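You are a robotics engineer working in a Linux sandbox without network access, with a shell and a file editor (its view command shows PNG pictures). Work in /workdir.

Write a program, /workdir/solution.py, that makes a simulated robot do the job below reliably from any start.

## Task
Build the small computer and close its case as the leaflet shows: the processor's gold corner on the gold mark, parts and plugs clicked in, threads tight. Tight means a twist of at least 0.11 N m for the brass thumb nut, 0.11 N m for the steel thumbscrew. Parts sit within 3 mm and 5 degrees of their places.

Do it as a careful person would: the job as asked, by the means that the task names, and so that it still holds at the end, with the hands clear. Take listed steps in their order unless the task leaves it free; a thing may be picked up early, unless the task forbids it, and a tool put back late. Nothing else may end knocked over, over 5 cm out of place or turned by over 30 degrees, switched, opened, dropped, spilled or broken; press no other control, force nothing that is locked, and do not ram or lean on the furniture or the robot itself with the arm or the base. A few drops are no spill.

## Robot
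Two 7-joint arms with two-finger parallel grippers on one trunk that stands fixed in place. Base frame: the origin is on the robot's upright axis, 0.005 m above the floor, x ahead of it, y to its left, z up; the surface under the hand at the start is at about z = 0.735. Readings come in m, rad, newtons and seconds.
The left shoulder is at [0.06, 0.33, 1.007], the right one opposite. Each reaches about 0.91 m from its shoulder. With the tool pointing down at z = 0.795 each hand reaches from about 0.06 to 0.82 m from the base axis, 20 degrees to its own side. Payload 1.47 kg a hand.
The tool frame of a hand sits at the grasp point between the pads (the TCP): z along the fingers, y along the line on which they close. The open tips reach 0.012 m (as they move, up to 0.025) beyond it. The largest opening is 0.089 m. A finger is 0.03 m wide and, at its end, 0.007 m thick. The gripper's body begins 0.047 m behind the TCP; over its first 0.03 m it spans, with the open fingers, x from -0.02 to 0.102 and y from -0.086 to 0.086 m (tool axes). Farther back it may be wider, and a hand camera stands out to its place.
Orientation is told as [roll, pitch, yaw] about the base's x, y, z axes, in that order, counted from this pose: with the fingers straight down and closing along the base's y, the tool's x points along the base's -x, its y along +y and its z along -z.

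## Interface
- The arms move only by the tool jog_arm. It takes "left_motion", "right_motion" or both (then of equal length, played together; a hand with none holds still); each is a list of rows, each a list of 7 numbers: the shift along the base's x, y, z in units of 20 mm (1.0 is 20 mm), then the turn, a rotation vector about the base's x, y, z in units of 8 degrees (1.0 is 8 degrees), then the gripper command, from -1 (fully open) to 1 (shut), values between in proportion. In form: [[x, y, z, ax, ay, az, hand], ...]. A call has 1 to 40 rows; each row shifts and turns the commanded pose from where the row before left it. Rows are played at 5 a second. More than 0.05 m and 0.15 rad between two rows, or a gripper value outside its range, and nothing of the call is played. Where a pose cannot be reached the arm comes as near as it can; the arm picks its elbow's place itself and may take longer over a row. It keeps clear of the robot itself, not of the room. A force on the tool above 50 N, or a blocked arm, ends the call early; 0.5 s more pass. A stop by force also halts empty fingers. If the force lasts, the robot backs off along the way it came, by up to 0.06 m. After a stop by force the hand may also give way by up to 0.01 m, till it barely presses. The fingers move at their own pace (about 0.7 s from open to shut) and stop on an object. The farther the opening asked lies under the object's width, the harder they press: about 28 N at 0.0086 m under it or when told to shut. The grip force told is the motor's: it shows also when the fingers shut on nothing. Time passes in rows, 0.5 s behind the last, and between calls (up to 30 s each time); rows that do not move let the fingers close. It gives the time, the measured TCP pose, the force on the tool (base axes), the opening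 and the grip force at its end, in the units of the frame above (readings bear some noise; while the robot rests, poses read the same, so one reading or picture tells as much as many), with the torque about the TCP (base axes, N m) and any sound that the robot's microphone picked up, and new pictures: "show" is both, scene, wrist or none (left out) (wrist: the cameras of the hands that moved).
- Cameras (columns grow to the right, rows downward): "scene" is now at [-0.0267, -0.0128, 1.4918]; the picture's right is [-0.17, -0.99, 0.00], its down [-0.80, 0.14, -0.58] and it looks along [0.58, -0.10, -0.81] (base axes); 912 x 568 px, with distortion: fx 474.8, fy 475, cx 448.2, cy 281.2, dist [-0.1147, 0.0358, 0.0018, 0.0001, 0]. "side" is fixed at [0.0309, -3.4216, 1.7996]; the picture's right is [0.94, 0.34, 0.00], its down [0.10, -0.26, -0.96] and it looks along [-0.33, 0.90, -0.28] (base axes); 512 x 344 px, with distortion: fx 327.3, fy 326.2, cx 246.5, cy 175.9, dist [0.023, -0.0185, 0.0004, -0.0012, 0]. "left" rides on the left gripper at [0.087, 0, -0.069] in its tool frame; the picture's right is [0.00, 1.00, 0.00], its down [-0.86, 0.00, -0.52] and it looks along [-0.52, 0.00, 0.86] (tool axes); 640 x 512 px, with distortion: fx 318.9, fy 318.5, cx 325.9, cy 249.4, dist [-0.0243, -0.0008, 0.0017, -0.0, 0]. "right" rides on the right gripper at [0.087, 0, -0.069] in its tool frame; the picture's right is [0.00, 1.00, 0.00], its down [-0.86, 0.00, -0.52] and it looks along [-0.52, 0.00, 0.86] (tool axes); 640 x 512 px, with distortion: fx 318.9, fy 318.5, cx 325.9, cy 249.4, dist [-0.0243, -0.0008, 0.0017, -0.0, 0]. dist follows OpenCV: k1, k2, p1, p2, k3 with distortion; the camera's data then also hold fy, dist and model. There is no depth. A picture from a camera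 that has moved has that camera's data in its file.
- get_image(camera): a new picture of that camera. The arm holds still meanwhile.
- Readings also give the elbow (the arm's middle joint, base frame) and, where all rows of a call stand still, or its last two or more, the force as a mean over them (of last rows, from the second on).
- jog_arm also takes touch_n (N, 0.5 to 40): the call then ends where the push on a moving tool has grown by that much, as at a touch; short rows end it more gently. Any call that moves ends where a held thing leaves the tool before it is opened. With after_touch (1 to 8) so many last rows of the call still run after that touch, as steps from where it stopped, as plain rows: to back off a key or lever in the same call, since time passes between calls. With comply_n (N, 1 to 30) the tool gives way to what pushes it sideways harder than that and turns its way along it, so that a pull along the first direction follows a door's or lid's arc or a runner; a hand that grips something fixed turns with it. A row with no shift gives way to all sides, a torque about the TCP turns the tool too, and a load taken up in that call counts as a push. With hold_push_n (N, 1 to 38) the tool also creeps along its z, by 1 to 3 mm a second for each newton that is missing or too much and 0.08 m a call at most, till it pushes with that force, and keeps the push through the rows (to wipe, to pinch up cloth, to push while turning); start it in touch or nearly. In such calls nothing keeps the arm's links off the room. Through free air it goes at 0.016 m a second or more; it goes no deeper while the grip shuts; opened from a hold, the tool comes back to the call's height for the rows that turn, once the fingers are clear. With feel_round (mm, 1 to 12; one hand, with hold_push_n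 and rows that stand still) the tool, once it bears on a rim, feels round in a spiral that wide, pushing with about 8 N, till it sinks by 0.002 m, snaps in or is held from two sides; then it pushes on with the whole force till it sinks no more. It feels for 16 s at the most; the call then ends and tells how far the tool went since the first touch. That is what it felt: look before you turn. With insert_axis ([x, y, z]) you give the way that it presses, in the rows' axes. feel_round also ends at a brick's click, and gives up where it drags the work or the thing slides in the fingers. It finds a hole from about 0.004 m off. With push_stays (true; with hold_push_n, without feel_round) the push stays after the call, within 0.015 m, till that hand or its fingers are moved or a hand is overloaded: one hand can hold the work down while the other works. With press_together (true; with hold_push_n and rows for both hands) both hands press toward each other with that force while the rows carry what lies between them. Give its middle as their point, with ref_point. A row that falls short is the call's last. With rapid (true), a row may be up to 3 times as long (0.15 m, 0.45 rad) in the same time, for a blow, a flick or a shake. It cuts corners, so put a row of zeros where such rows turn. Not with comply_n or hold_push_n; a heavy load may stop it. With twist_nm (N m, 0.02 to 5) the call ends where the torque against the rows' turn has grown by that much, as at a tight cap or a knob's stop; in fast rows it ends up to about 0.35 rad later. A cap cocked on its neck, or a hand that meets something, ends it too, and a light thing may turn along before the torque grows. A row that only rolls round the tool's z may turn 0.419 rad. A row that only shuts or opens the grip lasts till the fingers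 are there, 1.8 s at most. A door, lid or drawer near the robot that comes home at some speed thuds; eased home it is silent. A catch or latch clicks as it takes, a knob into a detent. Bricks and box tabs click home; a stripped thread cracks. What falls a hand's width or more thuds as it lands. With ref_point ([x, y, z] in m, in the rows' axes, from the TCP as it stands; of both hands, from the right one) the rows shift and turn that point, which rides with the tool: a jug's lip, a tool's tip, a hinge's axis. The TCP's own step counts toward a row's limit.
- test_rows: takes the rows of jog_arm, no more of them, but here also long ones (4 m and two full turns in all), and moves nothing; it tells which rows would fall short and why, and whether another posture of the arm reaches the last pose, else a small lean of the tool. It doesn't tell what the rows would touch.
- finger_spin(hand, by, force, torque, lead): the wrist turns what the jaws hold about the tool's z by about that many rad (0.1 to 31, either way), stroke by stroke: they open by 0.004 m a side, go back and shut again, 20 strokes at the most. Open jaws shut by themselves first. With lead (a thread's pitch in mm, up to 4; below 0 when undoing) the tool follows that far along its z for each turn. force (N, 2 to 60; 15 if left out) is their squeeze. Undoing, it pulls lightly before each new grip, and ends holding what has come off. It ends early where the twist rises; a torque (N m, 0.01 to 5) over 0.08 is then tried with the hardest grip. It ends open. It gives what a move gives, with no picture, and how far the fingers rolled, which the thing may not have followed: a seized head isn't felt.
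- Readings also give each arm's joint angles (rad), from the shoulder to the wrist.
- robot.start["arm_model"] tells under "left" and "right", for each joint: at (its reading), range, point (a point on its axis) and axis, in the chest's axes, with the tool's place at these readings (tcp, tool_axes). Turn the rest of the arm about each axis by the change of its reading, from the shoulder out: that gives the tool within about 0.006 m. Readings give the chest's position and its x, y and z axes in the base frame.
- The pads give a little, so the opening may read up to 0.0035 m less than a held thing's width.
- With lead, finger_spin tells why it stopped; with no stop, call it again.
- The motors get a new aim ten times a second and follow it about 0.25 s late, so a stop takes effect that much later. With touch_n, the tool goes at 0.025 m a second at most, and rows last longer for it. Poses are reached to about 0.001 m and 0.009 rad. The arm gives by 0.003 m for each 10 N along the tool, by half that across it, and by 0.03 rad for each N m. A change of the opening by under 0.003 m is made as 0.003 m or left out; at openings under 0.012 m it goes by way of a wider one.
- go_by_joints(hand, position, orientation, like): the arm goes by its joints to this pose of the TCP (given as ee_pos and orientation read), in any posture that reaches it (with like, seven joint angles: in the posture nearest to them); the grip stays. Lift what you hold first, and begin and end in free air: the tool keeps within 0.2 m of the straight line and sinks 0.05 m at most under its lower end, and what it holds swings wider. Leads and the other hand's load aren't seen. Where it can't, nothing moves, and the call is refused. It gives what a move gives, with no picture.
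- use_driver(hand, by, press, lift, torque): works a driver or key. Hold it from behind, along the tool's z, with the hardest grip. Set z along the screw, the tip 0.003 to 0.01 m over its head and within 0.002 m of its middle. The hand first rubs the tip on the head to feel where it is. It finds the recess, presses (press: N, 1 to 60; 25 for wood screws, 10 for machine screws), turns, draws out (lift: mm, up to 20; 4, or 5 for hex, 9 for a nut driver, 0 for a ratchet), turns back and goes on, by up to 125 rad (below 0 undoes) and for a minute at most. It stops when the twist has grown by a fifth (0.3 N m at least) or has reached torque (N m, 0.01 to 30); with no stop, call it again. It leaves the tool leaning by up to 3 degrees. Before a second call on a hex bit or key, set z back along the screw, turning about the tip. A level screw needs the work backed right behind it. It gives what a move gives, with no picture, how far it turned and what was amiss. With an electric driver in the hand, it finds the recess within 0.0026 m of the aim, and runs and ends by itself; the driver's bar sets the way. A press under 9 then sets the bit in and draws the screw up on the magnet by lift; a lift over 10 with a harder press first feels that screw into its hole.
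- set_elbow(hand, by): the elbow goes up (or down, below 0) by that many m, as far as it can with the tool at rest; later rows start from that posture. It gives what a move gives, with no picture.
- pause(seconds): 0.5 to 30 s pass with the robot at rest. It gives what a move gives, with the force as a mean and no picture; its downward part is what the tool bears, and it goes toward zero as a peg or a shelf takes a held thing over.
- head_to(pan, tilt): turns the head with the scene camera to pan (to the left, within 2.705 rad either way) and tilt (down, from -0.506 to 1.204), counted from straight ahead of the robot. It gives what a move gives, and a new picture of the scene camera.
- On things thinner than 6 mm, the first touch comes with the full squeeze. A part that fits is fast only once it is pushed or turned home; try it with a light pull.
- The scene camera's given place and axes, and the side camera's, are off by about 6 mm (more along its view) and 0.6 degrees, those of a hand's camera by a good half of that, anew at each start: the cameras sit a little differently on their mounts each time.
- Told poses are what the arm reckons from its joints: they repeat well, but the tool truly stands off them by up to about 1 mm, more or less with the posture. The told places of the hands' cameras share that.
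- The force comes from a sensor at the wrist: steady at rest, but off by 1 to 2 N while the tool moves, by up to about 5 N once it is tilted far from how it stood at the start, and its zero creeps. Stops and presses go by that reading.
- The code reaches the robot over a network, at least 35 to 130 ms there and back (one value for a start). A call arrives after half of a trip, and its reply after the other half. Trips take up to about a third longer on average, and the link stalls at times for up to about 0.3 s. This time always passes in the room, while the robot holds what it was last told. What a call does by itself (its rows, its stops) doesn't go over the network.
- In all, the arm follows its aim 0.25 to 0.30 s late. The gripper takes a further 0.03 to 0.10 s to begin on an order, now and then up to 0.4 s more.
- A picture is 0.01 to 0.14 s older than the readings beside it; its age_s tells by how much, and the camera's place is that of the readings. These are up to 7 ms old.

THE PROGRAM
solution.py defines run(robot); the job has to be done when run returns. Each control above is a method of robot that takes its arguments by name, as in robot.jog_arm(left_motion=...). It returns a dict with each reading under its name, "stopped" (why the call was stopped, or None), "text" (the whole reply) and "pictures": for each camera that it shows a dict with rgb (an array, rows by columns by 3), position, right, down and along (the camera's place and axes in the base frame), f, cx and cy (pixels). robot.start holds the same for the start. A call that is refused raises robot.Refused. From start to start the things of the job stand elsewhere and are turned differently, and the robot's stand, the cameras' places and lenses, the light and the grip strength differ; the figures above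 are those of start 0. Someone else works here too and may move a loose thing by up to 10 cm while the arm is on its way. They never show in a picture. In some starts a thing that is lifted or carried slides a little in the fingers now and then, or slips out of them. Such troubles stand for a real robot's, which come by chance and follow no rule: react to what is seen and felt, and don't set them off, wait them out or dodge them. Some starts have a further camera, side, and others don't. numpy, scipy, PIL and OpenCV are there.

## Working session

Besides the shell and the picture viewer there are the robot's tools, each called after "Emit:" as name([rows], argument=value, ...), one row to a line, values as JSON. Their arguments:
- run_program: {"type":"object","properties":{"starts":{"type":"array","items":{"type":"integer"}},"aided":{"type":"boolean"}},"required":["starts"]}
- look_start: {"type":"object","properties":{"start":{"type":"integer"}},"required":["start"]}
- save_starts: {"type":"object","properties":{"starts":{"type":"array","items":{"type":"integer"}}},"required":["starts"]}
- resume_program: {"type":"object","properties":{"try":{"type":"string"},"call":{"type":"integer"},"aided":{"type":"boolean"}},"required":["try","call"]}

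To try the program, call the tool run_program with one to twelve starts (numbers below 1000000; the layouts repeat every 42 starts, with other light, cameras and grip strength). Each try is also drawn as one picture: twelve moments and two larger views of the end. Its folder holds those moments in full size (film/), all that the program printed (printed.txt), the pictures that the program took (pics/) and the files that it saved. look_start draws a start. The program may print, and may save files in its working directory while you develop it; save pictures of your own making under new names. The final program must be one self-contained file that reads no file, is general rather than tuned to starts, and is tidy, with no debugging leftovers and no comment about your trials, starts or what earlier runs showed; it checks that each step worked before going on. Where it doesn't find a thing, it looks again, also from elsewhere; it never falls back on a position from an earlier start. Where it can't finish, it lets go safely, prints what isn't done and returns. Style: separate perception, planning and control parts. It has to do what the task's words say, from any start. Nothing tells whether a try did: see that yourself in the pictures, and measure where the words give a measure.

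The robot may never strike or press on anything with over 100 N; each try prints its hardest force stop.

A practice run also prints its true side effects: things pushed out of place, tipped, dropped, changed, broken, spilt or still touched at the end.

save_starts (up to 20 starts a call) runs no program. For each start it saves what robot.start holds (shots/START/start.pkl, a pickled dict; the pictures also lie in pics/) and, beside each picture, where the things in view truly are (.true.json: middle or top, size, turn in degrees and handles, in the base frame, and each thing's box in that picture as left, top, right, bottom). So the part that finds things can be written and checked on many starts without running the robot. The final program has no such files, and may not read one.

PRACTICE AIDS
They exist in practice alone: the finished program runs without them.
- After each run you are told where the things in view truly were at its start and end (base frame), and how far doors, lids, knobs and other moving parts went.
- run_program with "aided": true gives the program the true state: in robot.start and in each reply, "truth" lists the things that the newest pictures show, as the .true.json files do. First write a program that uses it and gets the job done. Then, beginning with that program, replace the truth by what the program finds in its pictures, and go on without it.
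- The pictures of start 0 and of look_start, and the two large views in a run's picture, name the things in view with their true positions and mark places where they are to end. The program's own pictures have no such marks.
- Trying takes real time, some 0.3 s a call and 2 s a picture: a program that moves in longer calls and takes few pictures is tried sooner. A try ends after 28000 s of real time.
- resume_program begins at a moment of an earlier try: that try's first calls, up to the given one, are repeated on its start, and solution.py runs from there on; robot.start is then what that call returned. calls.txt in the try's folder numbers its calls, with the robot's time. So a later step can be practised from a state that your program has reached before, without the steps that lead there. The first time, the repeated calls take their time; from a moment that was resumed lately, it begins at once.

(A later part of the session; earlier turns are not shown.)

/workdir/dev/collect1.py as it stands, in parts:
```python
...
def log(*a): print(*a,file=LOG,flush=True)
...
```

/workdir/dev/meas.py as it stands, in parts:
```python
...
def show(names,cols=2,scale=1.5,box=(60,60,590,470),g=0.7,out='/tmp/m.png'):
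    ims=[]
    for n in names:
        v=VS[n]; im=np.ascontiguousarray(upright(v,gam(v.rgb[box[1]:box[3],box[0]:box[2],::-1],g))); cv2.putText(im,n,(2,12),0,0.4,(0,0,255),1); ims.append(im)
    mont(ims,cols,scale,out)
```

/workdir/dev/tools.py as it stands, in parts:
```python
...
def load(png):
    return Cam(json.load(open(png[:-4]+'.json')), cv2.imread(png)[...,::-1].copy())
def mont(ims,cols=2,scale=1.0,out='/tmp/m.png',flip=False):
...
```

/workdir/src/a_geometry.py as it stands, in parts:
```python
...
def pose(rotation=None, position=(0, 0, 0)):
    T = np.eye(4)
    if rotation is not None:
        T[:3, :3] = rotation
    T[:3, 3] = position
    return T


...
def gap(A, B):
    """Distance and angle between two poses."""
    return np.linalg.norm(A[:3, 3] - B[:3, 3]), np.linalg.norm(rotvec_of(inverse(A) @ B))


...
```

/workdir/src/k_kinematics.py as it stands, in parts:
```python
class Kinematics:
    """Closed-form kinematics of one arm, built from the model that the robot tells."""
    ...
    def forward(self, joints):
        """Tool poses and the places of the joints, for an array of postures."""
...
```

View /tmp/m.png

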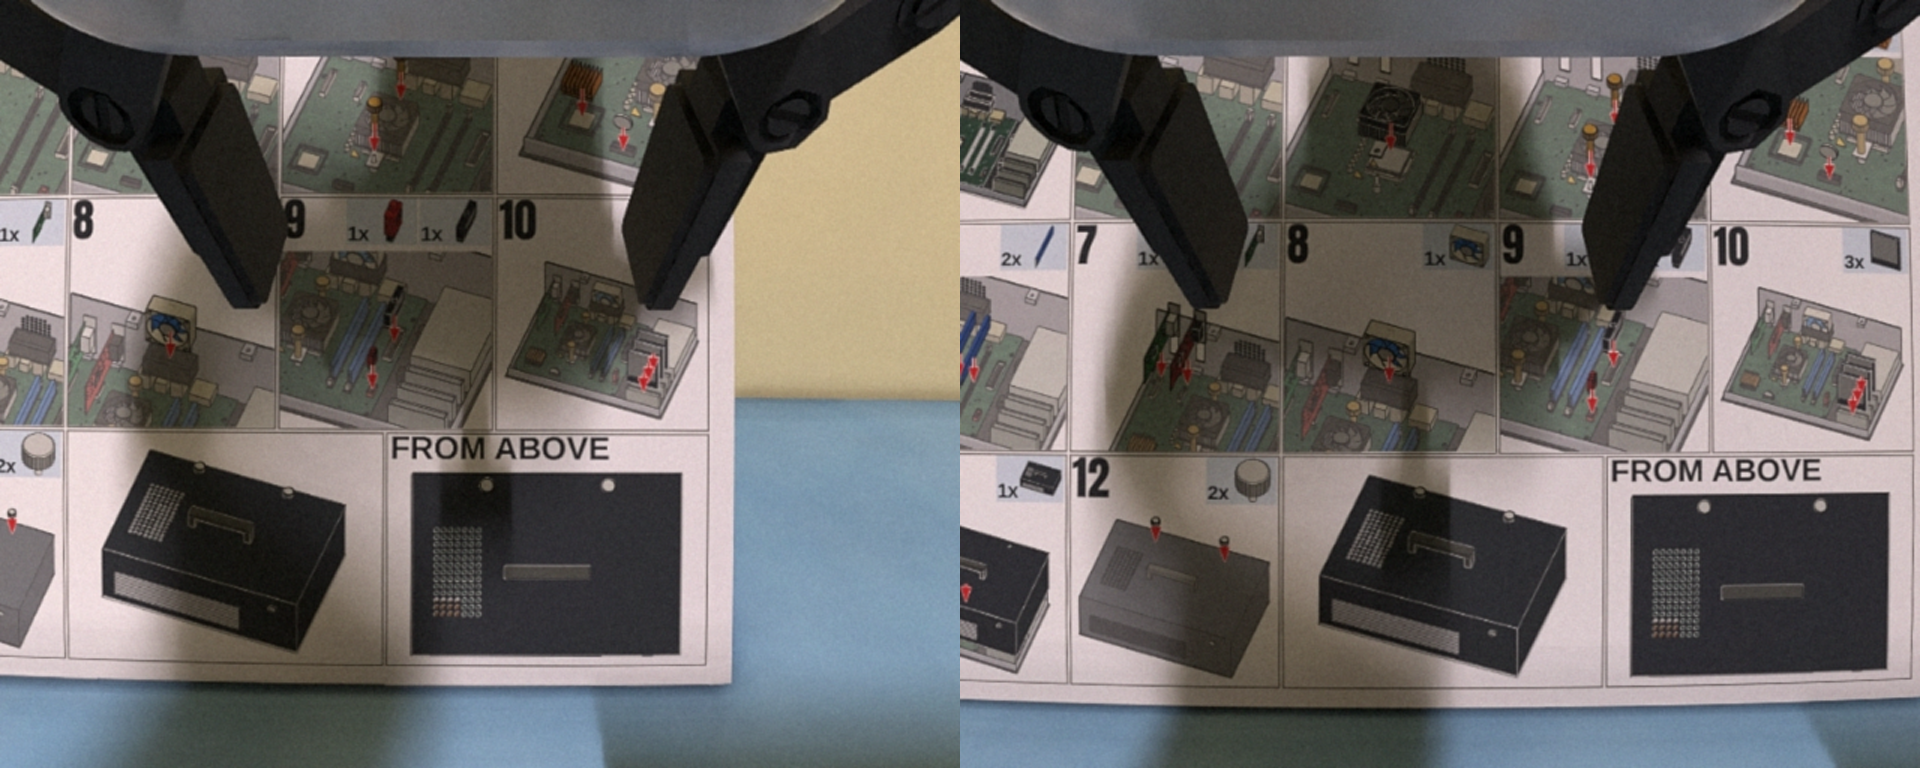

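View /tmp/m2.png

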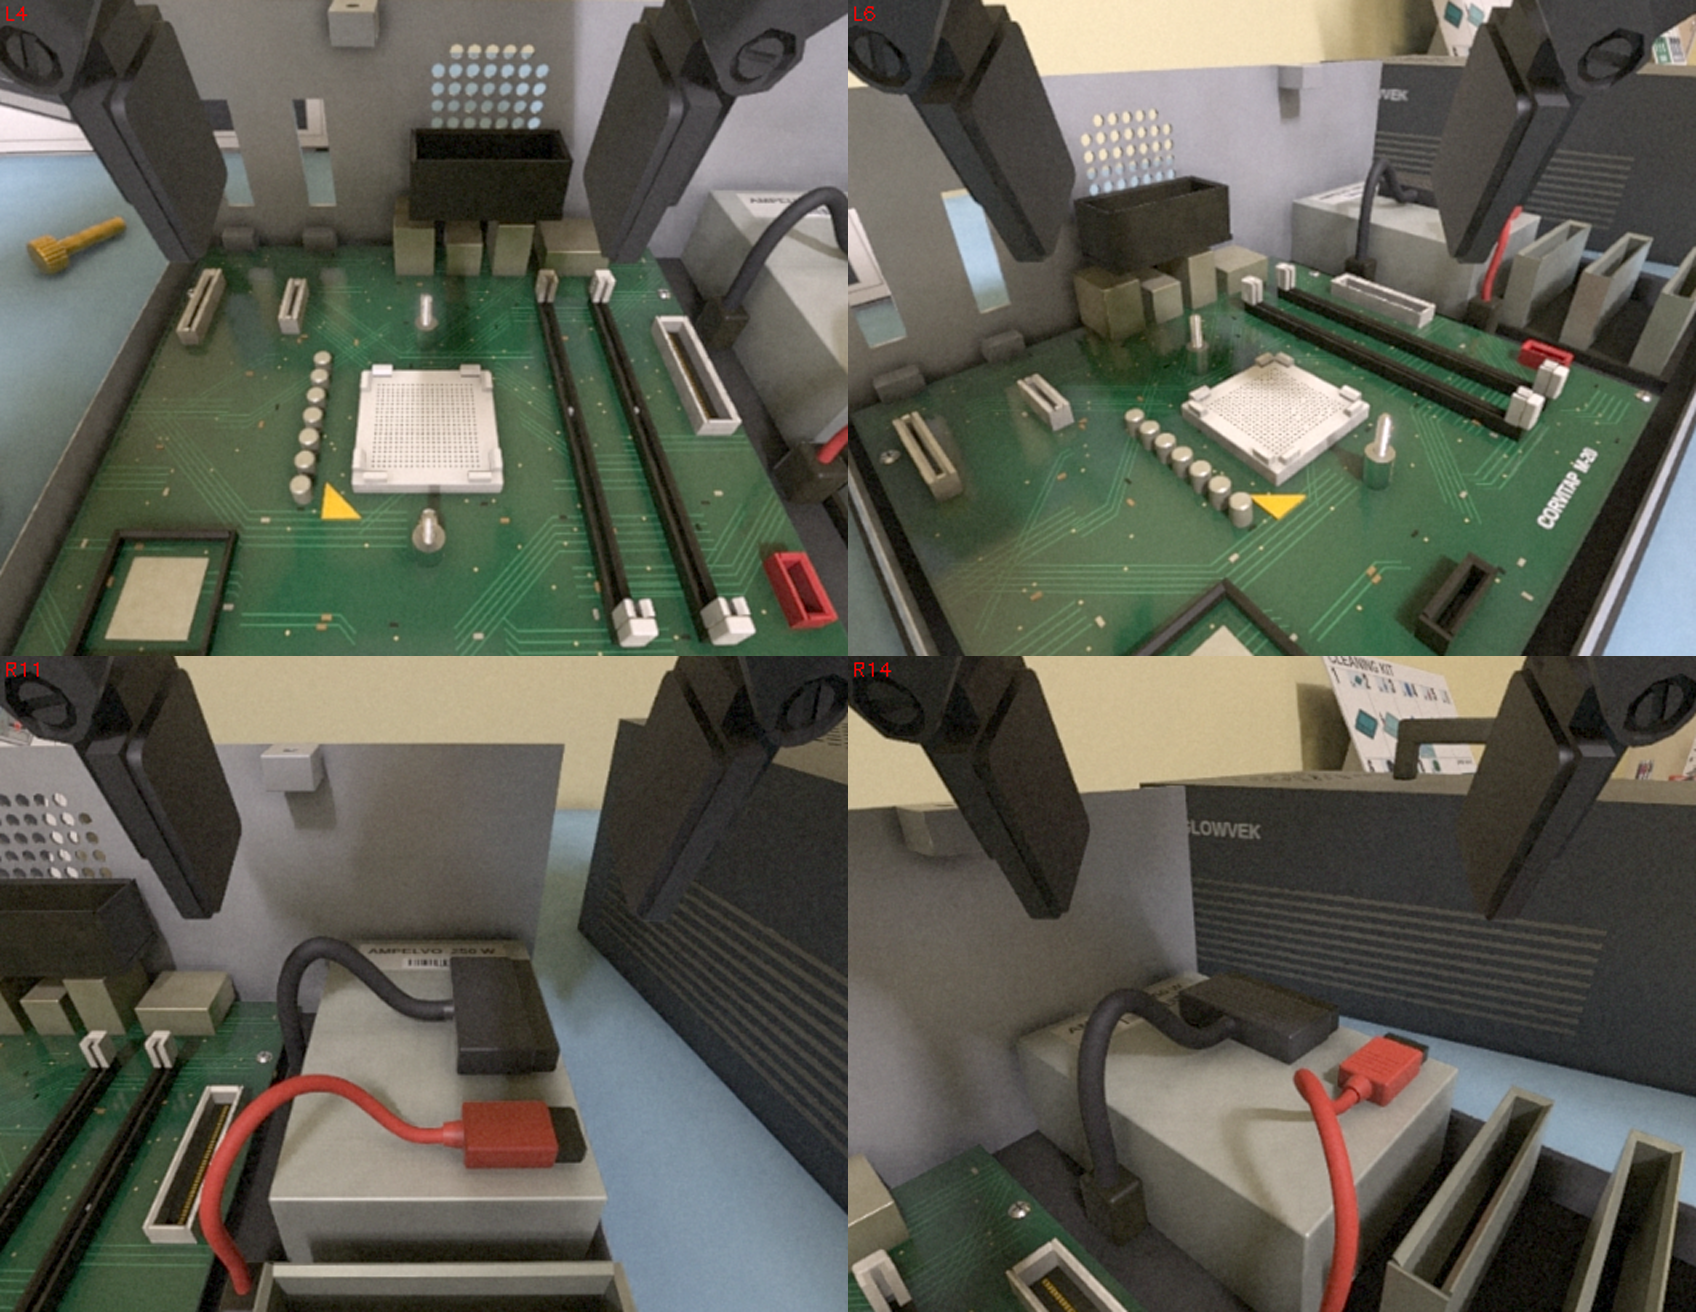

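```bash
cd /workdir && ls runs/003_start0/pics | head -40; python3 -c "
import sys; sys.path.insert(0,'dev')
from tools import *
a=cv2.imread('runs/003_start0/pics/006_left.png')[::-1,::-1]; b=cv2.imread('runs/003_start0/pics/008_left.png')[::-1,::-1]
g=lambda im:(255*(im/255.)**0.6).astype(np.uint8)
mont([g(a[35:125,340:430]),g(a[185:275,70:160]),g(b[210:300,240:330]),g(b[200:290,500:590])],4,4,'/tmp/m.png')
exec(open('dev/meas.py').read())
show(['L14','L19','L24','L28','L30','L33','L36','L16','R21'],3,1.3,box=(130,110,520,400),out='/tmp/m2.png')
"
```

```text
000_left.json
000_left.png
000_right.json
000_right.png
000_scene.json
000_scene.png
000_side.json
000_side.png
001_left.json
001_left.png
003_left.json
003_left.png
004_left.json
004_left.png
006_left.json
006_left.png
008_left.json
008_left.png
009_left.json
009_left.png
012_left.json
012_left.png
013_left.json
013_left.png
014_left.json
014_left.png
015_left.json
015_left.png
017_left.json
017_left.png
020_right.json
020_right.png
021_right.json
021_right.png
022_right.json
022_right.png
023_right.json
023_right.png
025_right.json
025_right.png
```

View /tmp/m.png

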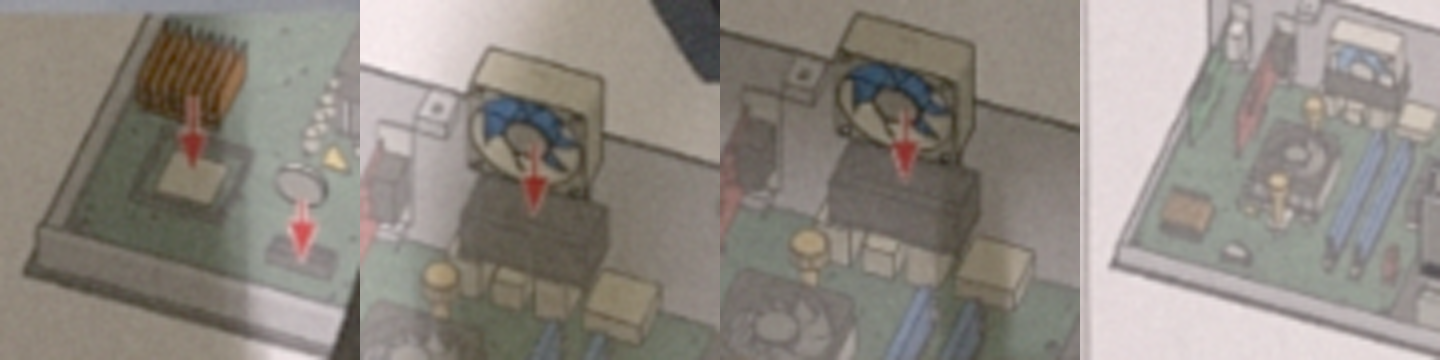

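View /tmp/m2.png

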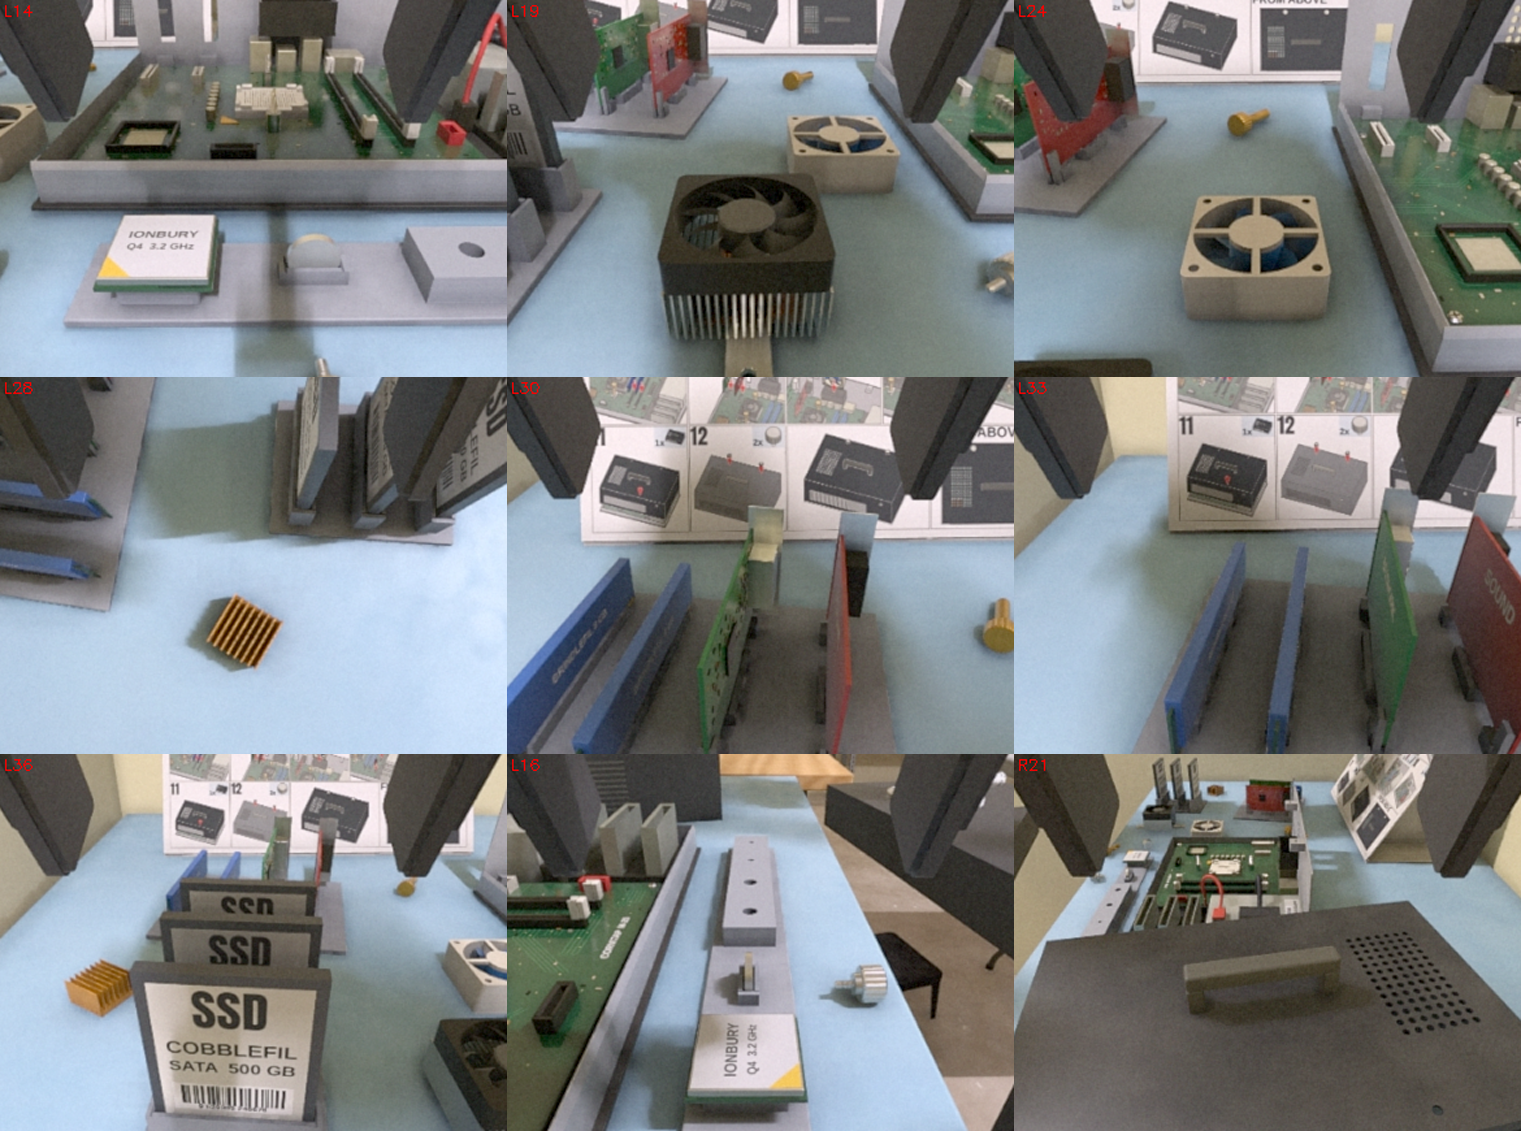

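```bash
cd /workdir; head -12 runs/005_start0/calls.txt | cut -c1-200; python3 - <<'E'
import re,numpy as np,pickle
np.set_printoptions(precision=3,suppress=True,linewidth=170)
d=pickle.load(open('shots/0/start.pkl','rb'))
m=d['arm_model']['left']
for k in m: print(k,np.array(m[k]).round(3).tolist())
E
head -5 runs/005_start0/log.txt
```

```text
1 3.3 s go_by_joints
2 7.6 s go_by_joints
3 9.0 s jog_arm
4 9.1 s get_image
5 10.6 s jog_arm
6 13.2 s go_by_joints
7 14.7 s jog_arm
8 14.8 s get_image
9 16.2 s jog_arm
10 17.1 s go_by_joints
11 18.6 s jog_arm
12 18.7 s get_image
at [1.135, -0.545, -0.458, 2.13, -0.231, 1.511, -2.391]
range [[-3.054, 3.054], [-2.025, 2.059], [-3.054, 3.054], [-0.052, 3.159], [-3.054, 3.054], [-1.658, 3.107], [-3.054, 3.054]]
point [[0.06, 0.33, 0.0], [0.06, 0.33, 0.0], [-0.004, 0.468, 0.25], [0.034, 0.441, 0.275], [0.299, 0.218, 0.33], [0.299, 0.218, 0.33], [0.355, 0.166, 0.233]]
axis [[0.0, 0.0, -1.0], [0.906, 0.422, 0.0], [0.219, -0.47, -0.855], [0.654, 0.721, -0.229], [-0.73, 0.68, 0.06], [0.682, 0.732, -0.001], [0.001, 0.0, 1.0]]
go 3.3 [-0.3733 -0.3568  0.0258  1.8701  0.009   1.6282 -0.3485] [-0.356 -0.358  0.012  1.871  0.005  1.627 -0.346] (np.float64(0.0006403124237433184), np.float64(0.0020410612540043447))
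go 7.6 [ 0.8663  0.0763 -0.2208  2.1319 -0.2562  0.5765  0.5945] [ 0.852  0.079 -0.206  2.131 -0.262  0.578  0.599] (np.float64(0.0008240144397974292), np.float64(0.0037605551129983117))
go 13.2 [ 0.7777  0.787   0.0339  0.9535 -0.3638  1.6218  2.1524] [ 0.787  0.784  0.016  0.96  -0.351  1.614  2.154] (np.float64(0.0007438050103213517), np.float64(0.005176789918047206))
go 17.1 [ 0.7777  0.787   0.0339  0.9535 -0.3638  1.6218  2.1524] [ 0.796  0.784 -0.003  0.96  -0.339  1.613  2.145] (np.float64(0.0002461950438984927), np.float64(0.004111717767814644))
go 25.3 [ 0.3659  0.3754 -0.0113  1.6439  0.4538  1.1184 -1.6604] [ 0.318  0.374  0.047  1.649  0.433  1.108 -1.644] (np.float64(0.00026193255972767413), np.float64(0.003777374594386386))Traceback (most recent call last):
  File "<stdin>", line 5, in <module>
numpy._core._exceptions._UFuncOutputCastingError: Cannot cast ufunc 'multiply' output from dtype('float64') to dtype('bool') with casting rule 'same_kind'
```

```bash
cd /workdir && python3 - <<'E'
import re,numpy as np,pickle
np.set_printoptions(precision=2,suppress=True,linewidth=170)
d=pickle.load(open('shots/0/start.pkl','rb'))
m=d['arm_model']['left']; print({k:m[k] for k in m if k not in('at','range','point','axis')})
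exec(open('src/a_geometry.py').read()); exec(open('src/k_kinematics.py').read())
K=Kinematics(m,pose(np.array(d['chest axes']).T,d['chest position']))
calls=[l.split() for l in open('runs/005_start0/calls.txt')]
t=[0]+[float(c[1]) for c in calls]; dur=[t[i+1]-t[i] for i,c in enumerate(calls) if c[3]=='go_by_joints']
Q=[np.array(re.findall(r'\[([^\]]*)\]',l)[1].split(),float) for l in open('runs/005_start0/log.txt') if l.startswith('go')]
for i in range(2,26):
    dq=Q[i]-Q[i-1]; T,_=K.forward(np.linspace(Q[i-1],Q[i],30)); p=T[:,:3,3]
    print(round(dur[i],1),abs(dq).max().round(2),abs(dq).argmax(),'len',np.linalg.norm(np.diff(p,axis=0),axis=1).sum().round(2),'rot',round(sum(gap(T[k],T[k+1])[1] for k in range(29)),2),'sink',(min(p[0,2],p[-1,2])-p[:,2].min()).round(3))
E
```

```text
{'slides': [False, False, False, False, False, False, False], 'tcp': [0.3548, 0.166, 0.083], 'tool_axes': [[-1.0, -0.0007, 0.0007], [-0.0007, 1.0, -0.0004], [-0.0007, -0.0004, -1.0]]}
2.6 1.56 6 len 0.08 rot 1.59 sink 0.0
0.9 0.02 2 len 0.0 rot 0.0 sink 0.0
5.1 3.79 6 len 0.11 rot 3.31 sink 0.013
2.1 1.08 6 len 0.06 rot 1.67 sink 0.006
5.8 4.45 6 len 0.01 rot 4.74 sink 0.002
1.5 0.59 6 len 0.03 rot 0.83 sink 0.0
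5.5 4.09 6 len 0.05 rot 4.8 sink 0.007
3.2 2.11 6 len 0.02 rot 2.38 sink 0.0
3.9 2.64 6 len 0.06 rot 3.16 sink 0.001
3.9 2.7 6 len 0.08 rot 3.14 sink 0.0
4.5 3.19 6 len 0.03 rot 3.14 sink 0.0
6.0 4.65 6 len 0.05 rot 5.3 sink 0.005
2.1 1.08 6 len 0.3 rot 2.2 sink 0.0
4.3 3.08 6 len 0.05 rot 3.14 sink 0.0
2.6 1.5 6 len 0.04 rot 1.6 sink 0.004
3.4 2.25 6 len 0.07 rot 3.2 sink 0.016
2.1 1.12 6 len 0.03 rot 1.6 sink 0.001
1.9 0.92 3 len 0.23 rot 0.72 sink 0.0
4.2 2.95 6 len 0.04 rot 3.14 sink 0.0
5.3 3.95 6 len 0.07 rot 4.81 sink 0.014
3.2 2.09 6 len 0.09 rot 3.19 sink 0.019
2.0 1.03 6 len 0.06 rot 1.59 sink 0.004
1.9 0.89 5 len 0.09 rot 0.7 sink 0.013
4.2 2.96 6 len 0.02 rot 3.14 sink 0.0
```

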